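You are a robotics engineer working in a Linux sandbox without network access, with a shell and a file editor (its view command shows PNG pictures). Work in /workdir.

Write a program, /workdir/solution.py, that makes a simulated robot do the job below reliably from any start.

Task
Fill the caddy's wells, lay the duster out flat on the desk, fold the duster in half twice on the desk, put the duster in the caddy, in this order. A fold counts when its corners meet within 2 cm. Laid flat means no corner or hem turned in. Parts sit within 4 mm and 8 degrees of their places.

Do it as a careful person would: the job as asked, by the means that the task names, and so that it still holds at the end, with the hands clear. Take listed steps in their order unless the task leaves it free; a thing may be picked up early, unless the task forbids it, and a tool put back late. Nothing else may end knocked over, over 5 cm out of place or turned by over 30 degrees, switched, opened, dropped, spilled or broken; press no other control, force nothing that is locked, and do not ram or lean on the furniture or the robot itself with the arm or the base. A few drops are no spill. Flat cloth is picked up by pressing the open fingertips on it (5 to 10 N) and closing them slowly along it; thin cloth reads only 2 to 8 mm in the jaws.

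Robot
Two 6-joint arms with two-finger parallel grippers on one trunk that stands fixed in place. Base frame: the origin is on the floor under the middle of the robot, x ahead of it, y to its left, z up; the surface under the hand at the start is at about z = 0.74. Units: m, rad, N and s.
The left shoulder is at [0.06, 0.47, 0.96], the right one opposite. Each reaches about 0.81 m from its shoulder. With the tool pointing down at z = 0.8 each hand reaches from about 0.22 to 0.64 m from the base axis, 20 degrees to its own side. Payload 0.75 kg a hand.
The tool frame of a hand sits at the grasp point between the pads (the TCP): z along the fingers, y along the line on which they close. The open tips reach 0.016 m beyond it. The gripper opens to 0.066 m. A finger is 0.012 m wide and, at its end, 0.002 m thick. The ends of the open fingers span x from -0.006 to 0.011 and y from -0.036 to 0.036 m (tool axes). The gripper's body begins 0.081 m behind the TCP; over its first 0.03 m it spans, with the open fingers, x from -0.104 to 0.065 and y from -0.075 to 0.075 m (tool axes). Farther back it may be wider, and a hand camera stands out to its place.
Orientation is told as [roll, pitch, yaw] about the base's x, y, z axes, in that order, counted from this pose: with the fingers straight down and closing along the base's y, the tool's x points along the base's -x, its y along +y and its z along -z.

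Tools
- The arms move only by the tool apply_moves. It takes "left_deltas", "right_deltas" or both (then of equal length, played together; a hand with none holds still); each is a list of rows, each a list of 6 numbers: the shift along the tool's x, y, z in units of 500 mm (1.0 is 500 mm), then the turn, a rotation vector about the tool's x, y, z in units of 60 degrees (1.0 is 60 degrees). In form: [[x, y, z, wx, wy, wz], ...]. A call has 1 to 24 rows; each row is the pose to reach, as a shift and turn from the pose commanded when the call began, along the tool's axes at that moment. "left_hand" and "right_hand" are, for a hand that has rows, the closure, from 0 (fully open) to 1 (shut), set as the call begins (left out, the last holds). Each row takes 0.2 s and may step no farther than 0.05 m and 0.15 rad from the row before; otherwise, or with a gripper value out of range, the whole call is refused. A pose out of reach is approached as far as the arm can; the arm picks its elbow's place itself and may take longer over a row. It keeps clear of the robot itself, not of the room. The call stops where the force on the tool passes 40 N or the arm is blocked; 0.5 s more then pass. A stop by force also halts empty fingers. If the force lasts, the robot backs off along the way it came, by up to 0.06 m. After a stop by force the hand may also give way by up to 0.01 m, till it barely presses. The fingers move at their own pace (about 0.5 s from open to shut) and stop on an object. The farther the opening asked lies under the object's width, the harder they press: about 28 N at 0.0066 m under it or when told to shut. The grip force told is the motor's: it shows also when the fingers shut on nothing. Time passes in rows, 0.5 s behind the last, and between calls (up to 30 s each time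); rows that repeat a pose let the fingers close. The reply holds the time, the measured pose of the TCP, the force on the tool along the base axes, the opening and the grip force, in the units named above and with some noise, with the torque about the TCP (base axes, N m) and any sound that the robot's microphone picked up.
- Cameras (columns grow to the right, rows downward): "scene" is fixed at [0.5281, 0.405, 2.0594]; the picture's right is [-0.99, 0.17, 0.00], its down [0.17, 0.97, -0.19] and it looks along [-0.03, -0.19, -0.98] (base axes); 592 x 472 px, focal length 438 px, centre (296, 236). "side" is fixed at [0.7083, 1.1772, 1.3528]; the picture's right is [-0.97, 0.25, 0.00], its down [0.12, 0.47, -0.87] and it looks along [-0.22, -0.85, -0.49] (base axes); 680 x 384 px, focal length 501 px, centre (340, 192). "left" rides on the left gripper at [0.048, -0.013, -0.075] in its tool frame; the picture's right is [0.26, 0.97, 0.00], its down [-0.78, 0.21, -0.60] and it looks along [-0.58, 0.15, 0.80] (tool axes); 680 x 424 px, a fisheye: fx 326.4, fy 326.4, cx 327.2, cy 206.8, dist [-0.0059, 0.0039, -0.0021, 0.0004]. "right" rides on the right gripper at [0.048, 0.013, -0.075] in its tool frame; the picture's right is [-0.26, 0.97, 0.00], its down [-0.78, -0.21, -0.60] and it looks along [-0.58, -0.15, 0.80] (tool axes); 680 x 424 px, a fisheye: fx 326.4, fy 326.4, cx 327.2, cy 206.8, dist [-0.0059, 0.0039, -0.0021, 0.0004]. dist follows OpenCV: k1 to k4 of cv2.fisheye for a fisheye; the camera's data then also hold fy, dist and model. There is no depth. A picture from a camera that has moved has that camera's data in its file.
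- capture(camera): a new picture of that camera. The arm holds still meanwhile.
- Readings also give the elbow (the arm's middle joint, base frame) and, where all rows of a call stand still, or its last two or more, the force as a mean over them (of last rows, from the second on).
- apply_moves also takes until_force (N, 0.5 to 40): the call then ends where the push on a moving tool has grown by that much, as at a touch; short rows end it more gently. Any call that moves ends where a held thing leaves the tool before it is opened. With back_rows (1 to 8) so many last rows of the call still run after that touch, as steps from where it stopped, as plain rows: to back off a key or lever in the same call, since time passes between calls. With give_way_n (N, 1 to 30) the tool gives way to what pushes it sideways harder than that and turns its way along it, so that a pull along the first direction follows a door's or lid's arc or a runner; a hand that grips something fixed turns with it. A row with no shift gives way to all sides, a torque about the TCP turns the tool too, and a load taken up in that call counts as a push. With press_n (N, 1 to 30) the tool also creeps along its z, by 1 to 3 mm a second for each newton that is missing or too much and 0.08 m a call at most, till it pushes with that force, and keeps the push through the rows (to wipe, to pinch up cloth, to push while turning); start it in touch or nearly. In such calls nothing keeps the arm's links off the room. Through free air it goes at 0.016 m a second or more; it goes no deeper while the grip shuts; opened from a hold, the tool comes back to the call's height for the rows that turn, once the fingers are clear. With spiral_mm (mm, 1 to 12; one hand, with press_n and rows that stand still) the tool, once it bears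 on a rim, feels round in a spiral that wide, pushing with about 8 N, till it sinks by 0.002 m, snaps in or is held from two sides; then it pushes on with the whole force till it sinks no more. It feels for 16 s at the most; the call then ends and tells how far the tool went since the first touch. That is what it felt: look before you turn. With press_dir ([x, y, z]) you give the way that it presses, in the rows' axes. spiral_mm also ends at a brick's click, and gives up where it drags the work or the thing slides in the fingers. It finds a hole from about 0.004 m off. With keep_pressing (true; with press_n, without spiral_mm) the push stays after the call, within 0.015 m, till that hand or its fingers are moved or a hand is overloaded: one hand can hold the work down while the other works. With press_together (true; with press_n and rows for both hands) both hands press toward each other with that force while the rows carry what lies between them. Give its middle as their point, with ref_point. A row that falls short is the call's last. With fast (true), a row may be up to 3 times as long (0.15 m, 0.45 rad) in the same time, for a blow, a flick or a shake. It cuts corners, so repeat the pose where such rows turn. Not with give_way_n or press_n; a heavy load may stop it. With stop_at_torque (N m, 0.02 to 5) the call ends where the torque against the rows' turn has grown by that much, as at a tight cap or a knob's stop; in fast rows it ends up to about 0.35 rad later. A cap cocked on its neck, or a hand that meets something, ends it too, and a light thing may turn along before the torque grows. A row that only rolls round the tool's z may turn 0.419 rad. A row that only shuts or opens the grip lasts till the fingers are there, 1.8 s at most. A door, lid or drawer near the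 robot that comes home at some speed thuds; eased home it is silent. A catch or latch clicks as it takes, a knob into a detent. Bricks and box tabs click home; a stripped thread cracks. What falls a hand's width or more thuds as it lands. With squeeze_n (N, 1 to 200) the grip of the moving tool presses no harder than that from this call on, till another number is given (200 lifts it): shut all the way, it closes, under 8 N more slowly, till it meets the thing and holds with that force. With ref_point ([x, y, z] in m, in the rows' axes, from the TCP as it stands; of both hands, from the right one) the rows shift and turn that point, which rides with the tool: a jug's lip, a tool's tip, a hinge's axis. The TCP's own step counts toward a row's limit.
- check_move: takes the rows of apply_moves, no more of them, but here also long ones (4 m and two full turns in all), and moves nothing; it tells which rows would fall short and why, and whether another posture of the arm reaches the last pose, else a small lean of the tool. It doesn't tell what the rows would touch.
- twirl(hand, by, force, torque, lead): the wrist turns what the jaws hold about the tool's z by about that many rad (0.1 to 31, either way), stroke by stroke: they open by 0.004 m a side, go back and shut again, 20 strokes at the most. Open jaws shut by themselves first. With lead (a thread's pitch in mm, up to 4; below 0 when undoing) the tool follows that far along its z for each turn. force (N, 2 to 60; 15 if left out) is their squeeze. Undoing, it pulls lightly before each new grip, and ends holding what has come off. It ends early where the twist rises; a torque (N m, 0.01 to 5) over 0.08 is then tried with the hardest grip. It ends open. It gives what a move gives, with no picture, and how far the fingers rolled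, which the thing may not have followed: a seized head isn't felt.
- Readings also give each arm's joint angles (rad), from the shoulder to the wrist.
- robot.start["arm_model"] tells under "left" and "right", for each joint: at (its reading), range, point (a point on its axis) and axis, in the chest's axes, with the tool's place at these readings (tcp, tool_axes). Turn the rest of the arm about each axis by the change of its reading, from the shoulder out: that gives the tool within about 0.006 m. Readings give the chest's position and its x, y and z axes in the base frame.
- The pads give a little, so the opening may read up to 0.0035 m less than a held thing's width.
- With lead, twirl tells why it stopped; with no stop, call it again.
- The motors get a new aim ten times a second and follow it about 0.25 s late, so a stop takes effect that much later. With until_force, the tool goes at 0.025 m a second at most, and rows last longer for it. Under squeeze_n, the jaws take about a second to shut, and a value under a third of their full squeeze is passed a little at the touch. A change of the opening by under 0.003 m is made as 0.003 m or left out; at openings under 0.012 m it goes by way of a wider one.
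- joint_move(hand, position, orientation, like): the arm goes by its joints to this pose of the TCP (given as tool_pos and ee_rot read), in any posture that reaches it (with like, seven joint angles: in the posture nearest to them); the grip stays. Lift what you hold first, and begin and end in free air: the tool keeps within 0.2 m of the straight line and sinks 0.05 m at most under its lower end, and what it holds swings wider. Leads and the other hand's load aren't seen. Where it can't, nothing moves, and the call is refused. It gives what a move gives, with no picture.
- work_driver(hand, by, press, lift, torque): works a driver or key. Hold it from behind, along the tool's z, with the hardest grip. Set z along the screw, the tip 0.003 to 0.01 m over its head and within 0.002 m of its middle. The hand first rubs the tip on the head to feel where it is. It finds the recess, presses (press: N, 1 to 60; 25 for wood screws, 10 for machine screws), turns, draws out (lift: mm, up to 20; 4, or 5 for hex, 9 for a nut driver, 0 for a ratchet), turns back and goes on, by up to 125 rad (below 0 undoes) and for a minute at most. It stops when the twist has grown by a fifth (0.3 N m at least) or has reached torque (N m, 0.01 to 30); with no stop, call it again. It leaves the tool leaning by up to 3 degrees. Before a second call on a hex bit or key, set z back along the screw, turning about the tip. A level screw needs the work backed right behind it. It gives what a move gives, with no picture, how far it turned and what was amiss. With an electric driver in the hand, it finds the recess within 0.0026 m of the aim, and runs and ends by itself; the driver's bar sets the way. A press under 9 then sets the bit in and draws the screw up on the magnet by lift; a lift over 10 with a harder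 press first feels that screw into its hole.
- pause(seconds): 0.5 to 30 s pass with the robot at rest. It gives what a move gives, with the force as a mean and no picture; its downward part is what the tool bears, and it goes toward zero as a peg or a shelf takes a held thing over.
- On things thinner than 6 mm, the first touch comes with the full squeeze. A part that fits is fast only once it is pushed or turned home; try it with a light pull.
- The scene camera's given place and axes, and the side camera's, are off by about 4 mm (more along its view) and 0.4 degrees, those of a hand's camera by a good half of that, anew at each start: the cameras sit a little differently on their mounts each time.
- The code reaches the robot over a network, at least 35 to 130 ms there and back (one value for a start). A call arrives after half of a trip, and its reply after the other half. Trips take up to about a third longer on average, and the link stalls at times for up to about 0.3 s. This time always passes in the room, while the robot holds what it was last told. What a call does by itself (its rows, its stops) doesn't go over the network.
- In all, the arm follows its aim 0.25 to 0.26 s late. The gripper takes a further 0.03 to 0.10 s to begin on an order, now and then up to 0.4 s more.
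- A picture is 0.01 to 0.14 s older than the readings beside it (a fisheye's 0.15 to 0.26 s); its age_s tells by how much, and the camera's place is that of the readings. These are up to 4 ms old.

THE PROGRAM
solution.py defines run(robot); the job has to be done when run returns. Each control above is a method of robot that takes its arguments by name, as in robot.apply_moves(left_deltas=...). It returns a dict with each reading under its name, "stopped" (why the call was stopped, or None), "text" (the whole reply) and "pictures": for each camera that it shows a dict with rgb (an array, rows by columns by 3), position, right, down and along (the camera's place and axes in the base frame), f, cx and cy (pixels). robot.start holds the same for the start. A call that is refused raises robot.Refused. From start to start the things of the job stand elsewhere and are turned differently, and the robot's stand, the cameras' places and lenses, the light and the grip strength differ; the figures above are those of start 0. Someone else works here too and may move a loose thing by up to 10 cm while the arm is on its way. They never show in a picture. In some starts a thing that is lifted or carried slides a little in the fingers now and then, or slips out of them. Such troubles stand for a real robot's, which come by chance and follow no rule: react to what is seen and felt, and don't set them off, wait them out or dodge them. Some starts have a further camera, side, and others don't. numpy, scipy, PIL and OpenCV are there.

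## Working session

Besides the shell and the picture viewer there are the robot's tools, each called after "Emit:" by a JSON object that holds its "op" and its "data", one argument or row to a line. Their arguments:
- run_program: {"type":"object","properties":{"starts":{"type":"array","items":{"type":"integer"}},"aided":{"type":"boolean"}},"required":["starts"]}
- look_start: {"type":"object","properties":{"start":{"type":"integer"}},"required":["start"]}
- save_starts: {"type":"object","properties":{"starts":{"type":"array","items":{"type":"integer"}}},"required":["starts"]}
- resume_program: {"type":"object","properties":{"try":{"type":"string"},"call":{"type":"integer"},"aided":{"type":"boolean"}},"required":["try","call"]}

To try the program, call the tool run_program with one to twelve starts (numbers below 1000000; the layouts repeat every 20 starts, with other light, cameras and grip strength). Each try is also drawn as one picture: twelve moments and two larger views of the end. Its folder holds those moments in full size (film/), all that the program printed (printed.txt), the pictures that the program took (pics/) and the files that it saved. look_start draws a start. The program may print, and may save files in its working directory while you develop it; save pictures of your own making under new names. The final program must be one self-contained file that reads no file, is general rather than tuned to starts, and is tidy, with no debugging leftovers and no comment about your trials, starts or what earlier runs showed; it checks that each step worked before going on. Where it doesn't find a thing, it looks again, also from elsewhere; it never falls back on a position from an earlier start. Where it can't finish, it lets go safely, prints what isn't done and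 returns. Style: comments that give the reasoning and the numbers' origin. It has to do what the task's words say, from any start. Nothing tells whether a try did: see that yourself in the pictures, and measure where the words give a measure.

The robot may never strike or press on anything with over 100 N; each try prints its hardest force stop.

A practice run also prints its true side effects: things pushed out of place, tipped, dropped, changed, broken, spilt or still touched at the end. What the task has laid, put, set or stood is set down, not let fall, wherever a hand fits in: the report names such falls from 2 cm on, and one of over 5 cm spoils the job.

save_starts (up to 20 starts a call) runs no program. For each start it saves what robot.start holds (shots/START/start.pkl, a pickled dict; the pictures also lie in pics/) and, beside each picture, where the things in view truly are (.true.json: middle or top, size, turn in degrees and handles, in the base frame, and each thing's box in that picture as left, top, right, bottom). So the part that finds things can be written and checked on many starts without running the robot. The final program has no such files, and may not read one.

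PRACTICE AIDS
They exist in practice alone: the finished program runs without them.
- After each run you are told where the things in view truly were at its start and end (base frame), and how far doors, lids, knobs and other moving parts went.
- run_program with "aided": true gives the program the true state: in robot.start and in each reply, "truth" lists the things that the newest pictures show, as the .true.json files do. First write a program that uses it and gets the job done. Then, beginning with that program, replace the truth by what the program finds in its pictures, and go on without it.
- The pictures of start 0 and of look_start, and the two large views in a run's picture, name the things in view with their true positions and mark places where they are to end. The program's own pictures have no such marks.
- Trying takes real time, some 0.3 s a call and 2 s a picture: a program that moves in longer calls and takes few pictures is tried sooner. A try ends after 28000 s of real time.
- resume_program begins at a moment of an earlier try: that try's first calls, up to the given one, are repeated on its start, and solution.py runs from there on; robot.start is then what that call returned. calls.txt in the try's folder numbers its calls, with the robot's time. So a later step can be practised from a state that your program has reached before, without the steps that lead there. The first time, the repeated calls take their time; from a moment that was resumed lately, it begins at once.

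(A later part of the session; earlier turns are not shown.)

Emit:
{"op": "run_program", "data": {
  "starts": [300,301,302,303,305,306,307,308,313,315,317,319],
  "aided": true
}}

```text
start 300: the program ran to its end; ended at 1266 s after 890 calls; force stops 2, the hardest at 56 N; side effects: none; picture: runs/030_start300/film.png
truly, at the start (base frame, m): caddy middle [0.658, -0.248, 0.76], turned 158.0 degrees; polish bottle middle [0.415, -0.307, 0.797], turned 150.0 degrees; pot brush middle [0.317, -0.331, 0.776], turned -156.0 degrees; pumice block middle [0.409, -0.189, 0.775], turned -67.0 degrees; dry sponge middle [0.377, -0.412, 0.782], turned -104.0 degrees; duster middle [0.425, 0.207, 0.762], its own corners [[0.549, 0.235, 0.761], [0.466, 0.282, 0.743], [0.351, 0.147, 0.744], [0.496, 0.093, 0.743]], 28% lying open; desk top [0.599, 0.09, 0.74], turned 90.0 degrees; caddy top [0.671, -0.217, 0.745], turned 158.0 degrees
truly, at the end (base frame, m): caddy middle [0.519, -0.354, 0.76], turned 128.0 degrees; polish bottle middle [0.497, -0.493, 0.802], turned 98.0 degrees; pot brush middle [0.455, -0.438, 0.781], turned 152.0 degrees; pumice block middle [0.413, -0.386, 0.78], turned -51.0 degrees; dry sponge middle [0.377, -0.341, 0.787], turned -52.0 degrees; duster middle [0.516, -0.306, 0.758], its own corners [[0.538, -0.208, 0.772], [0.524, -0.203, 0.763], [0.525, -0.2, 0.757], [0.527, -0.197, 0.751]], 26% lying open; desk top [0.599, 0.09, 0.74], turned 90.0 degrees; caddy top [0.545, -0.333, 0.745], turned 128.0 degrees
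192   209s FILL [caddy(-40,-59,0) s (0,-6,-1)] pum0/6 pot0/6 dry0/6 pol17/5
322   403s FLAT VAR 0.016 0.03 0.055 [caddy(-120,-39,-29) s (-6,-4,-2)] |0.28 drag 3 |0.48 far 4/3 O |0.98a0.972 near 3/3 I |0.97 near 7/4 O |1.00a1.003 near 4/4 I |1.00 a1.001
  [call 346 stopped: in row 2 (left hand): the force on the tool passed its limit a]
351   442s F1 ok (-2,-9) (-10,-10) (153,312,154,315) 2/3 c(3,1) c(2,-3) hung 2.4/2.4
369   466s F2 ok max 19 (-7,6) (-8,-3) (5,-9) (10,6) (148,152,161,168) 6
378   482s F2 ok max 18 (-5,5) (-7,-3) (4,-9) (8,7) (159,151,168,162) swivel
400   506s F2 ok max 20 (-7,4) (-7,1) (7,-10) (6,6) (160,169,173,153) 10 STOW True True (8,3) top 51
562   775s FLAT TOSS 5 VAR 0.022 0.03 0.08 |0.35 drag 3 |0.57 drag 4 |0.59 drag 3 |0.59 TOSS 6 |0.35 far 5/4 O |0.60 near 4/3 I |0.96 near 5/3 O |1.00a1.002 near 3/2 I |1.00 a1.006
591   813s F1 ok (2,-9) (-16,-15) (153,314,150,321) 3/3 c(0,1) c(4,-3) hung 2.7/2.6
609   837s F2 ok max 26 (-9,3) (-7,-5) (-1,-3) (17,5) (150,151,156,162) 5
618   856s F2 ok max 22 (-7,2) (-5,-6) (-1,-3) (13,7) (156,148,161,163) swivel
626   869s F2 ok max 23 (-7,2) (-6,-6) (-1,-3) (13,7) (157,150,161,164) slide(-17,-108)
649   897s F2 ok max 17 (-7,3) (-5,-2) (4,-9) (7,8) (151,169,174,152) 8 STOW True True (15,-1) top 41
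797  1144s FLAT TOSS 5 VAR 0.016 0.045 0.055 |0.32 drag 7 |0.32 drag 3 |0.37 far 6/8 O |0.57 near 3/3 I |0.94 near 3/5 O |1.00a1.000 near 8/4 O |1.00a0.995 near 3/4 I |0.98 a0.991
  [call 822 stopped: in row 3 (left hand): the force on the tool passed its limit a]
827  1184s F1 ok (5,-4) (-2,-8) (155,317,153,311) 3/5 c(0,0) c(3,-1) hung 2.6/2.6
845  1208s F2 ok max 11 (-5,1) (-1,-4) (3,-4) (2,7) (151,150,163,159) 7
854  1228s F2 ok max 14 (-4,-1) (1,-4) (3,-4) (-1,9) (156,160,159,155) swivel
862  1240s F2 ok max 14 (-3,0) (1,-5) (3,-4) (-1,9) (157,161,159,161) slide(-7,-97)
886  1265s -- 14 the caddy isn't to be seen
<run_path>.Trouble: the caddy isn't to be seen
 [('run', 2504), ('see_duster', 1946), ('overview', 1178), ('find_caddy', 1189)]

start 301: the program ran to its end; ended at 590 s after 508 calls; force stops 1, the hardest at 43 N; side effects: none; picture: runs/030_start301/film.png
truly, at the start (base frame, m): caddy middle [0.543, -0.214, 0.76], turned -20.0 degrees; polish bottle middle [0.307, -0.236, 0.797], turned -46.0 degrees; pot brush middle [0.32, -0.346, 0.776], turned -39.0 degrees; pumice block middle [0.33, -0.063, 0.775], turned -124.0 degrees; dry sponge middle [0.422, 0.044, 0.782], turned 104.0 degrees; duster middle [0.443, 0.437, 0.763], its own corners [[0.571, 0.451, 0.761], [0.499, 0.503, 0.743], [0.386, 0.389, 0.743], [0.489, 0.311, 0.743]], 28% lying open; desk top [0.599, 0.19, 0.74], turned 90.0 degrees; caddy top [0.532, -0.246, 0.745], turned -20.0 degrees
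truly, at the end (base frame, m): caddy middle [0.648, -0.337, 0.76], turned -97.0 degrees; polish bottle middle [0.328, -0.236, 0.759], turned 152.0 degrees; pot brush middle [0.753, -0.323, 0.781], turned -86.0 degrees; pumice block middle [0.746, -0.389, 0.78], turned 84.0 degrees; dry sponge middle [0.738, -0.449, 0.787], turned 83.0 degrees; duster middle [0.443, 0.437, 0.763], its own corners [[0.571, 0.451, 0.761], [0.499, 0.503, 0.743], [0.386, 0.389, 0.743], [0.489, 0.311, 0.743]], 28% lying open; desk top [0.599, 0.19, 0.74], turned 90.0 degrees; caddy top [0.614, -0.334, 0.745], turned -97.0 degrees
  [call 169 stopped: in row 19 (right hand): the force on the tool passed its limit]
508   590s FILL [caddy(20,-99,-59) s (1,-3,0)] pum17/4 pot17/5 dry17/5 unseen pol17/1 NOT@172 (-36,-361,-5) tilt 0 pol25/0 NOT@185 (-36,-361,-5) tilt 0 pol25/3 NOT@211 (-39,-358,-5) tilt 0 pol25/0 NOT@225 (-39,-358,-5) tilt 0 pol25/3 NOT@252 (-41,-356,-5) tilt 0 pol25/0 NOT@267 (-41,-356,-5) tilt 0 pol25/4 NOT@295 (-35,-362,-5) tilt 0 pol25/2 NOT@319 (-33,-363,-5) tilt 0 pol25/3 NOT@346 (-34,-361,-5) tilt 0 pol25/4 NOT@375 (-42,-352,-5) tilt 0 pol25/2 NOT@398 (-43,-349,-5) tilt 0 pol25/3 NOT@425 (-42,-348,-5) tilt 0 pol25/2 NOT@448 (-39,-348,-5) tilt 0 pol25/2 NOT@470 (-33,-348,-5) tilt 0 pol25/2 NOT@492 (34,-434,-43) tilt 90 pol>desk42/0
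<run_path>.Trouble: not all things could be put in their wells
 [('run', 2499), ('fill_wells', 2440), ('fill_wells', 1725)]

start 302: the program ran to its end; ended at 1519 s after 1061 calls; force stops 11, the hardest at 48 N; side effects: none; picture: runs/030_start302/film.png
truly, at the start (base frame, m): caddy middle [0.636, -0.173, 0.76], turned -146.0 degrees; polish bottle middle [0.338, -0.124, 0.797], turned -72.0 degrees; pot brush middle [0.334, -0.386, 0.776], turned -114.0 degrees; pumice block middle [0.325, -0.216, 0.775], turned -35.0 degrees; dry sponge middle [0.313, -0.001, 0.782], turned -68.0 degrees; duster middle [0.444, 0.367, 0.763], its own corners [[0.552, 0.294, 0.757], [0.535, 0.406, 0.743], [0.363, 0.374, 0.743], [0.398, 0.24, 0.747]], 28% lying open; desk top [0.549, 0.14, 0.74], turned 90.0 degrees; caddy top [0.617, -0.145, 0.745], turned -146.0 degrees
truly, at the end (base frame, m): caddy middle [0.637, -0.169, 0.76], turned -145.0 degrees; polish bottle middle [0.774, -0.197, 0.802], turned -129.0 degrees; pot brush middle [0.717, -0.237, 0.781], turned 169.0 degrees; pumice block middle [0.663, -0.278, 0.78], turned -145.0 degrees; dry sponge middle [0.614, -0.312, 0.787], turned -145.0 degrees; duster middle [0.62, -0.131, 0.758], its own corners [[0.723, -0.158, 0.748], [0.725, -0.153, 0.758], [0.725, -0.147, 0.762], [0.71, -0.151, 0.782]], 26% lying open; desk top [0.549, 0.14, 0.74], turned 90.0 degrees; caddy top [0.617, -0.142, 0.745], turned -145.0 degrees
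,-5) (2,-3) (-2,7) (157,159,147,150) swivel
385   497s F2 BAD max 16 (-7,2) (4,-4) (5,-6) (-2,9) (155,168,134,163) 8 STOW True True (-11,-14) top 52
  [call 413 stopped: in row 6 (right hand): the force on the tool passed its limit ]
  [call 494 stopped: in row 5 (left hand): the force on the tool passed its limit a]
  [call 495 stopped: in row 8 (left hand): the force on the tool passed its limit a]
  [call 562 stopped: in row 5 (right hand): the force on the tool passed its limit ]
  [call 564 stopped: in row 1 (left hand): the force on the tool passed its limit a]
  [call 588 stopped: in row 22 (right hand): the force on the tool passed its limit]
644   904s FLAT TOSS 4 VAR 0.016 0.045 0.08 |0.31 near MISS@421 32/26 O |0.31 drag 4 |0.31 TOSS 8 |0.37 drag 5 |0.44 drag 3 |0.44 near MISS@502 30/26 O |0.45 TOSS 4 |0.31 drag 7 |0.32 drag 3 |0.48 near MISS@570 34/26 O |0.48 near 4/5 GIVEUP@589 [4.3, 4.0] O |0.50 far 4/4 O |1.00a0.996 near 4/3 I |1.00 a0.995
  [call 671 refused: it found no way there; nothing moved]
  [call 672 stopped: in row 3 (right hand): the force on the tool passed its limit ]
674   941s F1 ok (-9,-23) (-21,-12) (151,317,157,311) 6/3 c(4,-5) c(-2,-3) hung 2.5/2.5
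694   969s F2 ok max 20 (-1,6) (-3,-9) (-7,-2) (11,5) (156,152,149,161) 7
703   988s F2 ok max 19 (0,4) (-1,-9) (-6,-3) (7,8) (148,159,156,146) swivel
711  1003s F2 ok max 19 (0,4) (-1,-9) (-6,-2) (7,8) (151,160,153,150) slide(45,-103)
734  1030s F2 BAD max 23 (0,-3) (-2,-10) (-3,0) (5,12) (164,167,136,162) 14 STOW True True (-10,-1) top 43
749  1054s FLAT TOSS MISS@747 26 VAR 0.016 0.045 0.055 |0.27 drag
749  1054s -- no hand can take hold of the duster
  [call 865 stopped: in row 5 (left hand): the force on the tool passed its limit a]
  [call 866 stopped: in row 6 (right hand): the force on the tool passed its limit ]
951  1382s FLAT TOSS 8 VAR 0.019 0.045 0.08 |0.26 drag 5 |0.27 drag 5 |0.38 drag 5 |0.39 drag 4 |0.40 TOSS 4 |0.48 drag 2 |0.54 near 4/4 I |0.94 slide(23,0) |0.95 near 4/5 O |1.00a0.997 near MISS@925 26/29 O |0.96 near 3/4 I |1.00 a0.995
980  1420s F1 ok (5,-1) (-20,7) (153,316,152,318) 3/2 c(-13,11) c(-2,1) hung 2.5/2.5
996  1442s F2 ok max 15 (-5,1) (-3,-3) (3,-6) (4,8) (150,149,159,167) 6
1005  1460s F2 ok max 16 (-3,0) (-1,-4) (1,-6) (4,10) (155,160,144,153) swivel
1029  1488s F2 BAD max 16 (-6,2) (-4,-2) (1,-7) (9,7) (163,167,128,161) 11 STOW True True (-8,-6) top 55
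1061  1519s END (1,3,0) max 16 (0,6) (-4,2) (-6,-3) (9,-6) [caddy(100,161,-68) s (0,-3,0)]

start 303: the program ran to its end; ended at 602 s after 466 calls; force stops 1, the hardest at 40 N; side effects: none; picture: runs/030_start303/film.png
truly, at the start (base frame, m): caddy middle [0.499, -0.297, 0.76], turned -2.0 degrees; polish bottle middle [0.506, -0.085, 0.797], turned 162.0 degrees; pot brush middle [0.298, -0.265, 0.776], turned -85.0 degrees; pumice block middle [0.548, -0.001, 0.775], turned 108.0 degrees; dry sponge middle [0.386, 0.106, 0.782], turned -27.0 degrees; duster middle [0.467, 0.413, 0.761], its own corners [[0.599, 0.421, 0.759], [0.525, 0.482, 0.743], [0.416, 0.371, 0.743], [0.514, 0.29, 0.746]], 28% lying open; desk top [0.599, 0.19, 0.74], turned 90.0 degrees; caddy top [0.498, -0.331, 0.745], turned -2.0 degrees
truly, at the end (base frame, m): caddy middle [0.439, -0.19, 0.76], turned -119.0 degrees; polish bottle middle [0.576, -0.156, 0.802], turned 73.0 degrees; pot brush middle [0.543, -0.216, 0.781], turned 132.0 degrees; pumice block middle [0.511, -0.275, 0.78], turned 61.0 degrees; dry sponge middle [0.481, -0.327, 0.787], turned -119.0 degrees; duster middle [0.426, -0.099, 0.765], its own corners [[0.517, -0.059, 0.744], [0.532, -0.012, 0.743], [0.482, -0.183, 0.749], [0.466, -0.16, 0.753]], 32% lying open; desk top [0.599, 0.19, 0.74], turned 90.0 degrees; caddy top [0.409, -0.173, 0.745], turned -119.0 degrees
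200   236s FILL pot0/3 pol8/4 pum>desk34/1 pum0/5 dry>desk0/1 dry8/6
346   447s FLAT VAR 0.016 0.045 0.08 [caddy(0,-20,-90) s (0,-2,0)] |0.28 drag 6 |0.56 far 10/4 O |0.83 far 4/3 O |0.95 near 3/4 I |0.99a0.988 slide(21,0) |1.00a0.994 near 2/4 O |1.00 a0.992
353   456s -- MISS@354 28/27 hung 0.0/0.0
359   462s FLAT VAR 0.019 0.045 0.17 |1.00 a0.992
387   500s F1 ok (12,-7) (0,-11) (156,316,151,312) 4/6 c(-2,3) c(-1,4) hung 2.4/2.4
404   522s F2 ok max 24 (-10,8) (4,3) (6,-11) (0,0) (147,153,162,167) 4
413   541s F2 ok max 24 (-9,8) (3,2) (6,-12) (-1,2) (158,164,154,158) swivel
435   567s F2 ok max 30 (-16,12) (12,7) (4,-6) (0,-13) (160,157,170,157) 12 STOW True True (31,-16) top 46
  [call 453 stopped: in row 13 (right hand): the force on the tool passed its limit]
462   602s FLAT TOSS blind@441 MISS@441 42 VAR 0.016 0.03 0.08 |0.27 drag 2 GIVEUP@454 [2.4]
462   602s -- the caddy isn't to be seen
<run_path>.Trouble: the caddy isn't to be seen
 [('run', 2504), ('see_duster', 1946), ('overview', 1178), ('find_caddy', 1189)]

start 305: the program ran to its end; ended at 1461 s after 1011 calls; force stops 1, the hardest at 54 N; side effects: none; picture: runs/030_start305/film.png
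truly, at the start (base frame, m): caddy middle [0.555, -0.154, 0.76], turned -30.0 degrees; polish bottle middle [0.334, -0.279, 0.797], turned -120.0 degrees; pot brush middle [0.303, -0.385, 0.776], turned 178.0 degrees; pumice block middle [0.307, -0.193, 0.775], turned 146.0 degrees; dry sponge middle [0.317, -0.042, 0.782], turned -48.0 degrees; duster middle [0.468, 0.329, 0.763], its own corners [[0.596, 0.334, 0.762], [0.526, 0.395, 0.743], [0.396, 0.288, 0.744], [0.515, 0.205, 0.743]], 28% lying open; desk top [0.549, 0.14, 0.74], turned 90.0 degrees; caddy top [0.538, -0.184, 0.745], turned -30.0 degrees
truly, at the end (base frame, m): caddy middle [0.558, -0.161, 0.76], turned -30.0 degrees; polish bottle middle [0.529, -0.025, 0.802], turned -64.0 degrees; pot brush middle [0.587, -0.059, 0.781], turned -174.0 degrees; pumice block middle [0.646, -0.093, 0.78], turned 150.0 degrees; dry sponge middle [0.698, -0.122, 0.787], turned -30.0 degrees; duster middle [0.535, -0.197, 0.758], its own corners [[0.511, -0.094, 0.768], [0.499, -0.088, 0.754], [0.523, -0.095, 0.753], [0.524, -0.098, 0.748]], 27% lying open; desk top [0.549, 0.14, 0.74], turned 90.0 degrees; caddy top [0.541, -0.191, 0.745], turned -30.0 degrees
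-7) (10,6) (149,151,157,163) 4
298   381s F2 ok max 16 (-7,0) (-6,-1) (6,-7) (7,9) (150,165,160,151) swivel
306   396s F2 ok max 15 (-6,0) (-6,0) (6,-7) (6,8) (151,167,158,152) slide(56,-82)
328   422s F2 BAD max 40 (-3,25) (-3,-8) (4,-15) (1,-2) (150,162,180,150) 10 STOW True True (19,-4) top 55
451   621s FLAT TOSS 4 VAR 0.016 0.03 0.17 |0.27 drag 4 |0.30 drag 2 |0.76 near 3/4 I |0.98a0.980 slide(27,0) |0.99a0.988 near 4/3 O |0.99a0.997 near 4/4 I |0.98 a1.002
  [call 476 stopped: in row 3 (left hand): the force on the tool passed its limit a]
481   660s F1 ok (3,-3) (-9,-8) (153,313,154,317) 2/3 c(-4,1) c(-2,3) hung 2.4/2.4
498   683s F2 ok max 25 (-7,9) (-3,7) (3,-14) (7,-2) (152,152,157,165) 4
507   704s F2 ok max 26 (-6,10) (-2,6) (3,-15) (5,-1) (150,166,156,152) swivel
529   730s F2 ok max 46 (12,26) (-8,5) (2,-20) (-5,-11) (151,159,155,152) 9 STOW True True (23,-14) top 47
649   925s FLAT TOSS 4 VAR 0.019 0.03 0.055 |0.25 drag blind@552 MISS@552 39 |0.25 drag 5 |0.44 drag 4 |0.57 far 4/4 O |0.92 near 3/4 I |0.98a0.964 near 3/4 O |1.00 a0.988
678   963s F1 ok (5,-5) (-3,2) (154,313,153,309) 6/4 c(-4,-1) c(-2,2) hung 2.4/2.4
696   986s F2 ok max 22 (-7,9) (-2,5) (0,-12) (9,-1) (150,152,161,164) 4
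705  1005s F2 ok max 20 (-5,7) (0,4) (0,-12) (4,0) (153,165,156,154) swivel
713  1019s F2 ok max 19 (-4,7) (0,4) (0,-12) (4,1) (153,168,155,155) slide(59,-71)
721  1031s F2 ok max 19 (-4,7) (0,4) (0,-12) (4,1) (153,168,155,155) slide(-1,-2)
729  1042s F2 ok max 19 (-4,7) (0,4) (0,-12) (4,1) (153,167,155,157) slide(-1,-2)
737  1054s F2 ok max 19 (-4,7) (0,4) (0,-12) (4,1) (153,167,155,157) slide(-1,-1)
745  1066s F2 ok max 19 (-4,7) (0,4) (0,-12) (4,1) (153,167,155,158) slide(0,-1)
749  1074s -- slide(0,-1)
889  1299s FLAT TOSS 6 VAR 0.016 0.045 0.055 |0.45 drag 5 |0.49 far MISS@797 29/26 O |0.50 far 4/4 O |0.80 near 3/4 I |0.99a0.981 near 3/4 O |1.00a0.994 near 3/3 I |1.00 a0.994
919  1338s F1 ok (0,-2) (-6,1) (156,317,151,305) 3/2 c(-4,2) c(-4,4) hung 2.2/2.4
936  1360s F2 ok max 21 (-4,7) (-5,5) (1,-13) (8,1) (149,153,158,168) 4
945  1380s F2 ok max 24 (-5,9) (-5,6) (2,-14) (8,-1) (148,164,157,154) swivel
953  1394s F2 ok max 24 (-4,9) (-5,6) (2,-14) (7,-1) (149,169,156,155) slide(54,-70)
961  1410s F2 ok max 24 (-4,9) (-5,6) (2,-14) (6,-1) (150,169,156,155) swivel
984  1435s F2 ok max 28 (-2,11) (-5,8) (4,-16) (3,-3) (154,169,168,154) 15 STOW True True (-2,-8) top 42
1011  1460s END (3,-7,0) max 27 (-9,5) (-9,2) (15,-7) (3,0) [caddy(1,175,49) s (-2,6,0)]

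start 306: the program ran to its end; ended at 1306 s after 901 calls; force stops 3, the hardest at 40 N; side effects: none; picture: runs/030_start306/film.png
truly, at the start (base frame, m): caddy middle [0.623, -0.329, 0.76], turned -35.0 degrees; polish bottle middle [0.379, -0.306, 0.797], turned -153.0 degrees; pot brush middle [0.301, -0.269, 0.776], turned 94.0 degrees; pumice block middle [0.357, -0.467, 0.775], turned 30.0 degrees; dry sponge middle [0.331, -0.196, 0.782], turned -90.0 degrees; duster middle [0.492, 0.225, 0.76], its own corners [[0.621, 0.19, 0.761], [0.573, 0.285, 0.743], [0.414, 0.207, 0.743], [0.49, 0.087, 0.746]], 29% lying open; desk top [0.599, -0.01, 0.74], turned 90.0 degrees; caddy top [0.604, -0.357, 0.745], turned -35.0 degrees
truly, at the end (base frame, m): caddy middle [0.621, -0.337, 0.76], turned -35.0 degrees; polish bottle middle [0.602, -0.198, 0.802], turned -159.0 degrees; pot brush middle [0.659, -0.238, 0.781], turned 103.0 degrees; pumice block middle [0.714, -0.275, 0.78], turned 145.0 degrees; dry sponge middle [0.763, -0.31, 0.787], turned -35.0 degrees; duster middle [0.601, -0.362, 0.758], its own corners [[0.575, -0.259, 0.753], [0.576, -0.254, 0.759], [0.594, -0.258, 0.765], [0.582, -0.258, 0.748]], 27% lying open; desk top [0.599, -0.01, 0.74], turned 90.0 degrees; caddy top [0.602, -0.364, 0.745], turned -35.0 degrees
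245   281s FILL [caddy(-79,-80,-20) s (-1,-3,0)] pum8/3 pot0/4 dry17/15 NOT@180 (-391,-158,-5) tilt 0 dry17/6 pol0/4
336   430s FLAT VAR 0.016 0.045 0.08 |0.29 drag 4 |0.57 far 5/2 O |0.75 far 2/3 O |1.00a1.009 slide(25,0) |1.00a1.013 near 3/3 I |0.99 a1.003
366   469s F1 ok (1,-4) (-11,-7) (159,313,148,317) 2/3 c(-3,1) c(1,-3) hung 2.5/2.5
384   494s F2 ok max 34 (-12,11) (-10,7) (3,-13) (19,-5) (152,155,158,162) 6
393   513s F2 ok max 28 (-10,10) (-9,6) (4,-13) (15,-3) (155,151,163,166) swivel
402   530s F2 ok max 29 (-10,10) (-9,7) (4,-14) (15,-3) (156,155,164,168) slide(-31,-247)
425   557s F2 ok max 33 (-8,14) (-6,8) (5,-16) (10,-6) (152,171,172,155) 13 STOW True True (4,-11) top 43
  [call 521 stopped: in row 3 (right hand): the force on the tool passed its limit ]
543   768s FLAT TOSS 4 VAR 0.016 0.045 0.08 |0.20 drag 4 |0.21 drag 5 |0.21 TOSS 7 |0.31 drag 4 |0.42 near 7/4 O |0.84 near 4/3 I |1.00 a1.004
573   806s F1 ok (5,-5) (5,-7) (153,317,154,321) 3/5 c(-1,-1) c(-2,-1) hung 2.5/1.9
590   830s F2 ok max 20 (-4,3) (1,-2) (7,-9) (-3,8) (157,155,161,167) 4
599   848s F2 ok max 20 (-3,2) (2,-3) (6,-8) (-5,9) (162,166,159,156) swivel
622   875s F2 ok max 18 (-6,5) (1,-2) (7,-7) (-2,4) (161,164,171,148) 11 STOW True True (-6,-2) top 52
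  [call 733 stopped: in row 6 (right hand): the force on the tool passed its limit ]
  [call 734 stopped: in row 7 (right hand): the force on the tool passed its limit ]
790  1153s FLAT TOSS 8 VAR 0.016 0.03 0.08 |0.22 drag 5 |0.29 drag 3 |0.34 far MISS@677 39/39 O |0.34 far MISS@689 39/39 O |0.34 TOSS 8 |0.35 drag 3 |0.37 near 3/4 I |0.62 near 2/2 O |0.72 near 3/4 I |0.98 a0.996
820  1192s F1 ok (6,-3) (-1,-9) (155,317,155,320) 3/6 c(-1,1) c(0,0) hung 1.5/2.5
836  1214s F2 ok max 14 (-1,0) (4,-4) (-2,-4) (-2,8) (159,154,166,160) 8
845  1234s F2 ok max 17 (0,-1) (6,-4) (-1,-5) (-5,10) (157,164,156,155) swivel
854  1251s F2 ok max 18 (0,-1) (6,-4) (-2,-4) (-4,10) (161,163,155,156) slide(-7,-264)
877  1281s F2 ok max 20 (0,1) (6,-5) (0,-6) (-6,11) (161,164,167,155) 9 STOW True True (-3,1) top 39
901  1306s END (-2,-8,0) max 19 (0,1) (7,-2) (3,-6) (-10,8) [caddy(75,76,19) s (0,6,0)]

start 307: the program ran to its end; ended at 1619 s after 1262 calls; force stops 1, the hardest at 54 N; side effects: none; picture: runs/030_start307/film.png
truly, at the start (base frame, m): caddy middle [0.7, -0.236, 0.76], turned -171.0 degrees; polish bottle middle [0.352, -0.349, 0.797], turned 154.0 degrees; pot brush middle [0.491, -0.209, 0.776], turned -137.0 degrees; pumice block middle [0.343, -0.041, 0.775], turned -57.0 degrees; dry sponge middle [0.355, -0.125, 0.782], turned -11.0 degrees; duster middle [0.419, 0.338, 0.762], its own corners [[0.54, 0.277, 0.744], [0.508, 0.386, 0.743], [0.37, 0.342, 0.743], [0.405, 0.212, 0.745]], 31% lying open; desk top [0.599, 0.09, 0.74], turned 90.0 degrees; caddy top [0.695, -0.202, 0.745], turned -171.0 degrees
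truly, at the end (base frame, m): caddy middle [0.701, -0.247, 0.76], turned -174.0 degrees; polish bottle middle [0.806, -0.34, 0.802], turned -169.0 degrees; pot brush middle [0.739, -0.347, 0.781], turned -105.0 degrees; pumice block middle [0.672, -0.353, 0.78], turned 6.0 degrees; dry sponge middle [0.614, -0.359, 0.787], turned 5.0 degrees; duster middle [0.691, -0.22, 0.759], its own corners [[0.608, -0.145, 0.748], [0.605, -0.155, 0.756], [0.602, -0.169, 0.759], [0.611, -0.162, 0.765]], 26% lying open; desk top [0.599, 0.09, 0.74], turned 90.0 degrees; caddy top [0.698, -0.213, 0.745], turned -174.0 degrees
465 39/39 O |0.98a0.986 far MISS@472 39/39 O |0.98a0.986 far MISS@479 39/39 O |0.98a0.986 far MISS@486 39/39 O |0.98a0.986 far MISS@493 39/39 O |0.98a0.986 far MISS@500 39/39 O |0.98a0.986 far MISS@507 39/39 O |0.98a0.986 far MISS@514 39/39 O |0.98a0.986 far MISS@521 39/39 O |0.98a0.986 far MISS@528 39/39 O |0.98a0.985 far MISS@535 39/39 O |0.98a0.986 far MISS@542 39/39 O |0.98a0.986 far MISS@549 39/39 O |0.98a0.986 far MISS@556 39/39 O |0.98a0.985 far MISS@563 39/39 O |0.98a0.985 far MISS@570 39/39 O |0.98a0.985 far MISS@577 39/39 O
576   663s -- the duster won't lie flat
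681   794s FLAT VAR 0.022 0.03 0.055 |0.98a0.985 far MISS@585 39/39 O |0.98a0.985 far MISS@592 39/39 O |0.98a0.985 far MISS@599 39/39 O |0.98a0.985 far MISS@606 39/39 O |0.98a0.985 far MISS@613 39/39 O |0.98a0.985 far MISS@620 39/39 O |0.98a0.985 far MISS@627 39/39 O |0.98a0.985 far MISS@634 39/39 O |0.98a0.985 far MISS@641 39/39 O |0.98a0.985 far MISS@648 39/39 O |0.98a0.985 far MISS@655 39/39 O |0.98a0.985 near 4/4 I |1.00 a1.008
708   829s F1 ok (-6,5) (-2,-7) (155,316,151,313) 2/2 c(9,0) c(6,4) hung 2.5/2.4
725   850s F2 ok max 30 (-8,0) (-15,6) (9,-10) (15,4) (151,154,157,164) 4
734   869s F2 BAD max 25 (-7,-1) (-13,3) (9,-9) (11,7) (153,148,164,175) swivel
930  1166s FLAT TOSS 7 VAR 0.022 0.03 0.08 |0.39 drag 4 |0.39 drag 4 |0.40 TOSS 8 |0.27 drag 3 |0.42 drag 5 |0.43 drag 4 |0.54 drag 3 |0.56 drag 5 |0.67 drag 2 |0.79 drag 3 |0.82 far 4/3 O |0.99a0.983 near 4/3 I |1.00 a1.005
958  1202s F1 ok (2,-6) (-5,-9) (153,315,157,313) 3/3 c(10,3) c(8,0) hung 2.7/2.5
976  1225s F2 ok max 24 (-7,3) (-5,-3) (9,-11) (3,12) (146,153,162,167) 5
985  1242s F2 ok max 25 (-6,1) (-4,-5) (8,-10) (2,14) (153,156,167,161) swivel
1008  1266s F2 ok max 29 (-8,0) (-4,-4) (9,-12) (4,16) (153,156,168,173) 9 STOW True True (3,15) top 44
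1132  1470s FLAT TOSS 4 VAR 0.019 0.045 0.08 |0.32 drag 3 |0.57 drag 3 |0.80 slide(80,0) |0.82 near 4/5 I |0.86 near 4/3 O |1.00a0.992 near 3/3 I |1.00 a1.009
  [call 1157 stopped: in row 2 (left hand): the force on the tool passed its limit a]
1162  1508s F1 ok (9,-9) (-1,-9) (154,312,155,319) 2/7 c(9,3) c(9,0) hung 2.4/2.5
1179  1530s F2 ok max 26 (-12,4) (-3,-4) (11,-8) (4,8) (147,153,158,166) 4
1188  1548s F2 ok max 25 (-12,4) (-2,-5) (10,-8) (3,8) (152,163,166,167) swivel
1212  1573s F2 BAD max 25 (-13,4) (-3,-1) (11,-6) (5,4) (166,158,177,153) 11 STOW True True (7,6) top 57
1262  1619s END (1,-11,-2) max 25 (-10,-9) (-1,-3) (11,5) (-1,6) [caddy(196,112,59) s s (-1,7,2)]

start 308: the program ran to its end; ended at 1486 s after 1045 calls; force stops 0; side effects: none; picture: runs/030_start308/film.png
truly, at the start (base frame, m): caddy middle [0.628, -0.114, 0.76], turned -116.0 degrees; polish bottle middle [0.386, -0.049, 0.797], turned -27.0 degrees; pot brush middle [0.375, -0.268, 0.776], turned 142.0 degrees; pumice block middle [0.296, -0.44, 0.775], turned 1.0 degrees; dry sponge middle [0.396, 0.055, 0.782], turned -177.0 degrees; duster middle [0.442, 0.238, 0.763], its own corners [[0.567, 0.236, 0.756], [0.503, 0.311, 0.744], [0.328, 0.196, 0.744], [0.485, 0.112, 0.743]], 29% lying open; desk top [0.599, 0.09, 0.74], turned 90.0 degrees; caddy top [0.598, -0.099, 0.745], turned -116.0 degrees
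truly, at the end (base frame, m): caddy middle [0.631, -0.112, 0.76], turned -114.0 degrees; polish bottle middle [0.764, -0.067, 0.802], turned 18.0 degrees; pot brush middle [0.736, -0.13, 0.781], turned -121.0 degrees; pumice block middle [0.708, -0.19, 0.78], turned 65.0 degrees; dry sponge middle [0.683, -0.244, 0.787], turned -115.0 degrees; duster middle [0.347, -0.091, 0.753], its own corners [[0.367, 0.008, 0.76], [0.369, 0.016, 0.743], [0.361, 0.013, 0.749], [0.354, 0.016, 0.758]], 27% lying open; desk top [0.599, 0.09, 0.74], turned 90.0 degrees; caddy top [0.6, -0.098, 0.745], turned -114.0 degrees
 7
396   506s F2 ok max 16 (-8,0) (-1,-6) (5,-2) (5,8) (150,159,161,171) swivel
404   518s F2 BAD max 16 (-9,0) (-1,-6) (5,-2) (5,8) (153,160,160,175) slide(-7,-90)
502   687s FLAT TOSS 7 VAR 0.019 0.03 0.055 |0.48 drag 3 |0.47 near 4/4 I |0.66 far 4/3 O |1.00a1.014 slide(23,0) |1.00a1.016 near 4/4 I |1.00 a1.014
531   723s F1 ok (3,-4) (-7,-15) (156,317,153,321) 2/3 c(-1,-1) c(3,-1) hung 2.4/2.7
547   746s F2 ok max 42 (-13,-5) (-10,-9) (25,11) (-2,3) (158,152,165,168) 7
556   765s F2 ok max 41 (-11,-7) (-8,-9) (26,11) (-6,5) (156,159,151,153) swivel
564   778s F2 ok max 41 (-12,-6) (-9,-9) (26,10) (-5,6) (159,158,150,155) slide(-11,-104)
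586   801s F2 ok max 37 (-8,-5) (-5,-6) (24,-1) (-11,12) (166,161,160,155) 10 STOW True True (7,7) top 47
706   997s FLAT TOSS 9 VAR 0.016 0.03 0.08 |0.21 drag 3 |0.21 drag 6 |0.23 TOSS 4 |0.67 drag 4 |0.75 near 9/4 O |0.76 near 4/3 I |1.00 a1.008
735  1034s F1 ok (-4,-5) (-15,-12) (154,316,151,319) 2/3 c(-1,-2) c(4,0) hung 2.4/2.7
751  1056s F2 ok max 23 (-1,-2) (-6,-6) (-1,-5) (8,12) (147,156,160,165) 7
760  1076s F2 ok max 24 (0,-3) (-5,-7) (-1,-4) (5,15) (155,148,161,164) swivel
768  1088s F2 ok max 23 (0,-4) (-4,-7) (-1,-4) (5,14) (157,155,162,163) slide(-14,-102)
776  1099s F2 ok max 24 (0,-3) (-5,-7) (-1,-5) (6,15) (156,151,162,167) slide(-2,-3)
784  1110s F2 ok max 24 (0,-3) (-5,-7) (-1,-5) (6,15) (156,152,162,166) slide(-2,-2)
792  1120s F2 ok max 23 (0,-4) (-4,-7) (-1,-4) (5,14) (156,152,162,164) slide(-2,-2)
800  1130s F2 ok max 24 (0,-3) (-5,-7) (-1,-5) (5,15) (157,152,162,166) slide(-1,-1)
804  1138s -- slide(0,-1)
907  1313s FLAT TOSS 6 VAR 0.019 0.03 0.055 |0.50 drag 3 |0.51 far 4/5 O |0.87 near 4/4 I |1.00a1.003 slide(24,0) |0.99a1.005 near 3/4 O |1.00 a1.007
934  1348s F1 ok (10,-4) (0,-9) (155,318,156,318) 4/3 c(0,-1) c(3,0) hung 2.4/2.4
950  1369s F2 ok max 16 (-8,3) (1,-1) (5,-7) (3,5) (151,155,165,165) 8
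959  1388s F2 ok max 15 (-7,2) (2,-1) (5,-6) (1,6) (161,163,171,154) swivel
967  1401s F2 ok max 15 (-7,2) (1,-1) (5,-7) (1,6) (164,163,173,156) slide(-6,-86)
975  1411s F2 ok max 14 (-7,2) (1,-1) (5,-6) (1,5) (164,164,174,155) slide(-3,-4)
983  1422s F2 ok max 15 (-7,2) (1,-1) (5,-7) (1,6) (164,164,174,154) slide(-3,-3)
991  1432s F2 ok max 15 (-7,2) (1,-1) (5,-7) (1,6) (164,164,174,154) slide(-3,-3)
999  1443s F2 ok max 15 (-7,3) (1,-2) (5,-7) (1,6) (164,164,173,154) slide(-3,-2)
1003  1450s -- slide(-2,-2)
1045  1486s END (3,2,2) max 15 (-7,2) (2,-1) (5,-8) (0,7) [caddy(137,214,119) s (-2,-1,-1)]

start 313: the program ran to its end; ended at 938 s after 664 calls; force stops 3, the hardest at 48 N; side effects: none; picture: runs/030_start313/film.png
truly, at the start (base frame, m): caddy middle [0.642, -0.246, 0.76], turned 12.0 degrees; polish bottle middle [0.395, -0.481, 0.797], turned 110.0 degrees; pot brush middle [0.287, -0.413, 0.776], turned -148.0 degrees; pumice block middle [0.355, -0.186, 0.775], turned -134.0 degrees; dry sponge middle [0.283, 0.002, 0.782], turned -93.0 degrees; duster middle [0.394, 0.256, 0.761], its own corners [[0.526, 0.252, 0.763], [0.452, 0.338, 0.743], [0.341, 0.218, 0.743], [0.43, 0.126, 0.747]], 28% lying open; desk top [0.549, 0.04, 0.74], turned 90.0 degrees; caddy top [0.649, -0.279, 0.745], turned 12.0 degrees
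truly, at the end (base frame, m): caddy middle [0.466, -0.121, 0.76], turned 104.0 degrees; polish bottle middle [0.39, -0.239, 0.802], turned 172.0 degrees; pot brush middle [0.373, -0.173, 0.781], turned -104.0 degrees; pumice block middle [0.357, -0.108, 0.78], turned -76.0 degrees; dry sponge middle [0.343, -0.049, 0.787], turned -76.0 degrees; duster middle [0.466, -0.072, 0.762], its own corners [[0.51, 0.005, 0.765], [0.537, -0.002, 0.748], [0.511, 0.005, 0.749], [0.502, 0.011, 0.758]], 24% lying open; desk top [0.549, 0.04, 0.74], turned 90.0 degrees; caddy top [0.499, -0.113, 0.745], turned 104.0 degrees
178   199s FILL [caddy(0,0,70) s (0,-1,0)] pum0/3 pot0/3 dry8/6 pol0/5
  [call 251 stopped: in row 1 (left hand): the force on the tool passed its limit a]
328   428s FLAT VAR 0.019 0.045 0.055 [caddy(-120,-79,20) s (0,-2,0)] |0.28 drag 3 |0.67 far 3/3 O |0.99a0.999 near 4/3 I |0.84 near 4/4 O |1.00a1.006 near 4/5 O |1.00a0.998 near 4/4 I |1.00 a1.003
  [call 353 stopped: in row 3 (left hand): the force on the tool passed its limit a]
358   468s F1 ok (7,-1) (-8,-10) (157,316,147,318) 4/3 c(0,-2) c(-3,3) hung 3.7/2.6
377   493s F2 ok max 33 (-15,5) (-9,3) (6,-9) (18,1) (152,162,157,160) 7
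386   513s F2 BAD max 25 (-13,2) (-7,1) (8,-8) (12,5) (142,165,176,151) swivel
460   634s FLAT TOSS 4 VAR 0.016 0.03 0.08 |0.46 drag 3 |0.54 far 4/8 O |0.89 near 3/4 I |1.00 a1.009
488   671s F1 BAD (3,-3) (-12,-12) (154,315,153,328) 3/3 c(0,0) c(-5,3) hung 2.6/2.2
  [call 536 stopped: in row 3 (right hand): the force on the tool passed its limit ]
541   764s FLAT TOSS 6 VAR 0.022 0.03 0.08 |0.39 drag 4 |0.62 near 3/7 O |1.00 a1.007
570   803s F1 ok (5,1) (-4,-9) (155,319,153,316) 3/3 c(1,-2) c(-3,3) hung 2.6/2.6
587   826s F2 ok max 16 (-7,0) (-2,0) (3,-6) (7,6) (153,156,158,162) 5
596   846s F2 ok max 15 (-6,-2) (-1,-1) (3,-6) (4,9) (152,162,154,149) swivel
604   860s F2 ok max 15 (-6,-1) (-2,-1) (3,-6) (5,8) (154,165,153,151) slide(72,-90)
627   887s F2 ok max 16 (-5,1) (0,-1) (5,-8) (1,8) (158,171,168,154) 9 STOW True True (7,7) top 37
660   936s FLAT TOSS MISS@641 26 VAR 0.019 0.03 0.08 |0.27 drag 8
660   936s -- the caddy isn't to be seen
<run_path>.Trouble: the caddy isn't to be seen
 [('run', 2504), ('see_duster', 1946), ('overview', 1178), ('find_caddy', 1189)]

start 315: the program ran to its end; ended at 1349 s after 981 calls; force stops 1, the hardest at 40 N; side effects: none; picture: runs/030_start315/film.png
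truly, at the start (base frame, m): caddy middle [0.571, -0.321, 0.76], turned 1.0 degrees; polish bottle middle [0.288, -0.06, 0.797], turned 57.0 degrees; pot brush middle [0.345, -0.2, 0.776], turned 46.0 degrees; pumice block middle [0.352, -0.412, 0.775], turned 18.0 degrees; dry sponge middle [0.559, 0.001, 0.782], turned 141.0 degrees; duster middle [0.452, 0.218, 0.762], its own corners [[0.579, 0.204, 0.76], [0.52, 0.274, 0.744], [0.384, 0.181, 0.744], [0.477, 0.087, 0.743]], 28% lying open; desk top [0.599, 0.09, 0.74], turned 90.0 degrees; caddy top [0.572, -0.355, 0.745], turned 1.0 degrees
truly, at the end (base frame, m): caddy middle [0.572, -0.323, 0.76], turned 2.0 degrees; polish bottle middle [0.473, -0.221, 0.802], turned 57.0 degrees; pot brush middle [0.542, -0.22, 0.781], turned 3.0 degrees; pumice block middle [0.608, -0.217, 0.78], turned 1.0 degrees; dry sponge middle [0.667, -0.215, 0.787], turned 2.0 degrees; duster middle [0.368, 0.084, 0.752], its own corners [[0.249, 0.122, 0.743], [0.301, -0.008, 0.743], [0.304, -0.01, 0.748], [0.305, -0.003, 0.755]], 33% lying open; desk top [0.599, 0.09, 0.74], turned 90.0 degrees; caddy top [0.573, -0.357, 0.745], turned 2.0 degrees
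202   215s FILL [caddy(0,0,40) s (-1,2,0)] pum0/5 pot0/4 pol0/3 dry>desk34/1 dry8/6
397   499s FLAT VAR 0.016 0.03 0.08 [caddy(-59,0,59) s (-3,0,1)] |0.28 drag 3 |0.48 drag 4 |0.66 drag 4 |0.66 far 4/4 O |0.89 near 3/3 I |0.91 near 4/4 O |0.99a0.996 near 3/5 I |0.99a0.983 near 3/5 O |1.00a1.004 near 4/4 I |1.00 a1.003
  [call 421 stopped: in row 2 (right hand): the force on the tool passed its limit ]
424   533s F1 ok (6,-5) (-3,-9) (153,319,152,317) 4/7 c(0,-1) c(-5,-2) hung 2.6/2.6
440   554s F2 ok max 16 (-8,-1) (-2,-6) (8,-2) (2,9) (151,151,160,160) 6
449   572s F2 ok max 19 (-5,-3) (1,-8) (5,-1) (-1,11) (158,159,154,148) swivel
457   586s F2 ok max 20 (-5,-3) (1,-8) (4,-1) (-1,12) (159,161,150,152) slide(76,-78)
479   610s F2 BAD max 25 (-4,-4) (2,-6) (4,-7) (-2,17) (159,175,151,166) 8 STOW True True (11,7) top 47
599   795s FLAT TOSS 8 VAR 0.019 0.045 0.08 |0.20 drag 2 |0.23 drag 6 |0.23 TOSS 4 |0.39 drag 3 |0.51 far 3/4 O |0.83 near 4/4 I |0.99 a0.988
626   829s F1 ok (5,-3) (-2,-9) (154,318,154,320) 3/3 c(-1,-1) c(-5,-3) hung 2.4/2.4
643   851s F2 ok max 24 (-10,-2) (-5,-4) (14,-5) (1,11) (149,154,158,158) 7
652   870s F2 ok max 21 (-8,-3) (-4,-6) (13,-3) (-2,12) (158,161,159,150) swivel
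660   885s F2 ok max 21 (-7,-3) (-3,-6) (13,-3) (-2,12) (160,163,155,153) slide(84,-75)
682   909s F2 ok max 19 (-7,-3) (-2,-7) (10,-1) (-2,12) (160,172,164,171) 9 STOW True True (2,6) top 44
900  1260s FLAT TOSS 8 VAR 0.016 0.045 0.055 |0.26 drag 8 |0.27 drag 8 |0.28 TOSS 8 |0.27 drag 5 |0.27 drag 5 |0.34 drag 5 |0.33 drag 7 |0.34 TOSS 7 |0.49 far 3/6 O |0.83 near 4/3 I |0.96 near 3/4 O |0.99a0.991 near 4/3 I |1.00 a1.004
927  1295s F1 ok (3,-2) (-3,-7) (151,317,157,318) 3/3 c(-1,-1) c(-4,-2) hung 2.6/2.6
944  1317s F2 BAD max 143 (11,-33) (14,-35) (15,-28) (-41,97) None 4
981  1349s END (1,-2,0) max 143 (11,-33) (14,-35) (15,-28) (-41,97) [caddy(54,2,-98) s (-1,0,0)]

start 317: the program ran to its end; ended at 1563 s after 1111 calls; force stops 1, the hardest at 46 N; side effects: none; picture: runs/030_start317/film.png
truly, at the start (base frame, m): caddy middle [0.672, -0.3, 0.76], turned -30.0 degrees; polish bottle middle [0.451, -0.355, 0.797], turned 84.0 degrees; pot brush middle [0.386, -0.222, 0.776], turned 171.0 degrees; pumice block middle [0.361, -0.353, 0.775], turned 14.0 degrees; dry sponge middle [0.325, -0.127, 0.782], turned -92.0 degrees; duster middle [0.38, 0.298, 0.762], its own corners [[0.5, 0.239, 0.757], [0.471, 0.332, 0.743], [0.297, 0.296, 0.744], [0.324, 0.173, 0.757]], 28% lying open; desk top [0.549, 0.04, 0.74], turned 90.0 degrees; caddy top [0.655, -0.329, 0.745], turned -30.0 degrees
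truly, at the end (base frame, m): caddy middle [0.676, -0.309, 0.76], turned -34.0 degrees; polish bottle middle [0.656, -0.171, 0.802], turned -2.0 degrees; pot brush middle [0.711, -0.208, 0.781], turned 60.0 degrees; pumice block middle [0.768, -0.247, 0.78], turned -34.0 degrees; dry sponge middle [0.816, -0.278, 0.787], turned 146.0 degrees; duster middle [0.667, -0.32, 0.759], its own corners [[0.676, -0.425, 0.748], [0.688, -0.423, 0.769], [0.699, -0.425, 0.76], [0.697, -0.416, 0.754]], 27% lying open; desk top [0.549, 0.04, 0.74], turned 90.0 degrees; caddy top [0.657, -0.337, 0.745], turned -34.0 degrees
237   250s FILL [caddy(0,-20,99) s s s (-1,0,0)] pum0/4 pot0/7 dry17/6 pol0/5
366   436s FLAT VAR 0.019 0.03 0.17 [caddy(-179,0,29) s (0,2,0)] |0.28 drag 8 |0.50 far 5/4 O |0.81 near 4/4 I |0.96 near 4/3 O |0.98a0.995 near 4/4 I |0.99 a1.008
  [call 390 stopped: in row 3 (left hand): the force on the tool passed its limit a]
395   475s F1 ok (4,-3) (-8,-5) (151,319,154,315) 2/2 c(3,0) c(3,1) hung 2.4/2.4
412   498s F2 ok max 26 (-9,10) (-5,6) (3,-14) (11,-1) (143,156,160,170) 5
421   517s F2 ok max 23 (-7,8) (-4,6) (2,-14) (9,0) (155,166,152,157) swivel
430   533s F2 ok max 24 (-7,8) (-4,6) (2,-14) (9,0) (155,169,153,157) slide(102,-91)
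453   560s F2 ok max 29 (1,18) (0,2) (-7,-9) (6,-11) (144,154,150,161) 8 STOW True True (-16,5) top 52
541   709s FLAT TOSS 7 VAR 0.019 0.03 0.08 |0.25 drag 2 |0.32 drag 4 |0.41 far 6/5 O |0.51 near 4/3 I |1.00 a1.000
572   749s F1 ok (3,-5) (-9,-7) (152,316,157,315) 3/3 c(1,-2) c(2,0) hung 2.4/2.4
588   771s F2 ok max 16 (-6,3) (-3,-2) (0,-7) (8,6) (151,153,158,166) 4
597   789s F2 ok max 15 (-4,2) (-1,-3) (0,-6) (5,7) (152,165,154,156) swivel
605   803s F2 ok max 15 (-3,2) (-1,-3) (0,-7) (4,8) (154,166,154,155) slide(68,-56)
629   830s F2 ok max 18 (-3,2) (1,-2) (2,-9) (-1,8) (156,166,165,156) 9 STOW True True (5,-3) top 43
963  1377s FLAT TOSS 7 VAR 0.016 0.03 0.08 |0.26 drag 5 |0.25 drag 5 |0.27 TOSS 7 |0.41 drag 3 |0.48 drag 3 |0.53 drag 3 |0.53 drag 3 |0.53 TOSS 4 |0.42 drag 4 |0.61 drag 3 |0.84 slide(61,0) |0.93 far 3/4 O |0.97 drag 3 |1.00a1.010 slide(85,0) |1.00a1.019 drag 3 |1.00a1.010 slide(43,0) |1.00a1.010 near 3/3 I |0.90 near 3/4 O |0.99a1.010 near 3/3 I |0.99a1.001 near 3/4 O |1.00a1.011 near 4/3 I |1.00 a1.009
990  1414s F1 ok (17,-12) (1,-15) (156,317,153,325) 2/4 c(3,0) c(2,1) hung 2.4/2.4
1006  1436s F2 ok max 21 (-9,11) (8,-1) (1,-7) (1,-2) (149,157,162,160) 8
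1015  1455s F2 ok max 21 (-9,10) (9,-1) (0,-7) (1,-1) (158,162,159,158) swivel
1023  1469s F2 ok max 21 (-9,10) (9,-2) (0,-7) (0,-1) (158,162,157,158) swivel slide(-50,116)
1031  1482s F2 ok max 22 (-9,10) (9,-2) (0,-7) (-1,-1) (160,161,159,158) swivel
1039  1497s F2 ok max 21 (-9,10) (9,-2) (1,-7) (-1,-1) (157,164,158,157) slide(56,-94)
1062  1522s F2 ok max 22 (-10,9) (8,-2) (3,-8) (-1,1) (159,167,167,155) 10 STOW True True (0,21) top 45
1111  1562s END (4,-9,-4) max 23 (14,1) (-8,-5) (-8,4) (2,0) [caddy(177,21,-129) s (-5,7,4)]

start 319: the program ran to its end; ended at 510 s after 386 calls; force stops 1, the hardest at 40 N; side effects: none; picture: runs/030_start319/film.png
truly, at the start (base frame, m): caddy middle [0.616, -0.162, 0.76], turned 74.0 degrees; polish bottle middle [0.39, -0.23, 0.797], turned 67.0 degrees; pot brush middle [0.333, -0.325, 0.776], turned 139.0 degrees; pumice block middle [0.393, -0.128, 0.775], turned -153.0 degrees; dry sponge middle [0.371, 0.053, 0.782], turned -152.0 degrees; duster middle [0.403, 0.393, 0.763], its own corners [[0.518, 0.438, 0.761], [0.439, 0.477, 0.744], [0.332, 0.328, 0.744], [0.486, 0.292, 0.743]], 27% lying open; desk top [0.599, 0.19, 0.74], turned 90.0 degrees; caddy top [0.649, -0.171, 0.745], turned 74.0 degrees
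truly, at the end (base frame, m): caddy middle [0.442, -0.132, 0.76], turned 98.0 degrees; polish bottle middle [0.354, -0.242, 0.802], turned 97.0 degrees; pot brush middle [0.343, -0.174, 0.781], turned 169.0 degrees; pumice block middle [0.333, -0.108, 0.78], turned 98.0 degrees; dry sponge middle [0.326, -0.05, 0.787], turned 98.0 degrees; duster middle [0.465, -0.066, 0.765], its own corners [[0.525, 0.029, 0.752], [0.508, 0.058, 0.749], [0.542, -0.066, 0.748], [0.529, -0.05, 0.748]], 31% lying open; desk top [0.599, 0.19, 0.74], turned 90.0 degrees; caddy top [0.476, -0.127, 0.745], turned 98.0 degrees
170   196s FILL [caddy(-20,-19,9) s (-3,0,1)] pum0/3 pot0/4 dry17/6 pol0/4
272   349s FLAT VAR 0.022 0.045 0.17 [caddy(-120,-119,20) s (1,0,0)] |0.27 drag 3 |0.63 far 3/3 O |0.96 near 3/5 O |1.00a0.986 near 4/3 I |0.99 a0.984
299   385s F1 ok (4,-4) (-6,-12) (155,315,148,319) 3/3 c(3,3) c(7,1) hung 2.6/2.9
316   412s F2 ok max 22 (-9,6) (-5,2) (8,-9) (6,1) (149,156,158,164) 4
325   432s F2 ok max 18 (-7,5) (-3,0) (6,-7) (4,2) (156,164,158,156) swivel
333   446s F2 ok max 17 (-7,4) (-3,0) (6,-8) (4,3) (157,166,157,156) slide(43,-43)
356   474s F2 BAD max 24 (-10,11) (-1,-3) (5,-8) (5,1) (144,169,179,151) 9 STOW True True (-18,2) top 52
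  [call 373 stopped: in row 16 (right hand): the force on the tool passed its limit]
382   508s FLAT TOSS blind@362 MISS@362 42 VAR 0.019 0.045 0.055 |0.26 drag 4 GIVEUP@374 [2.9]
382   508s -- the caddy isn't to be seen
<run_path>.Trouble: the caddy isn't to be seen
 [('run', 2504), ('see_duster', 1946), ('overview', 1178), ('find_caddy', 1189)]
```

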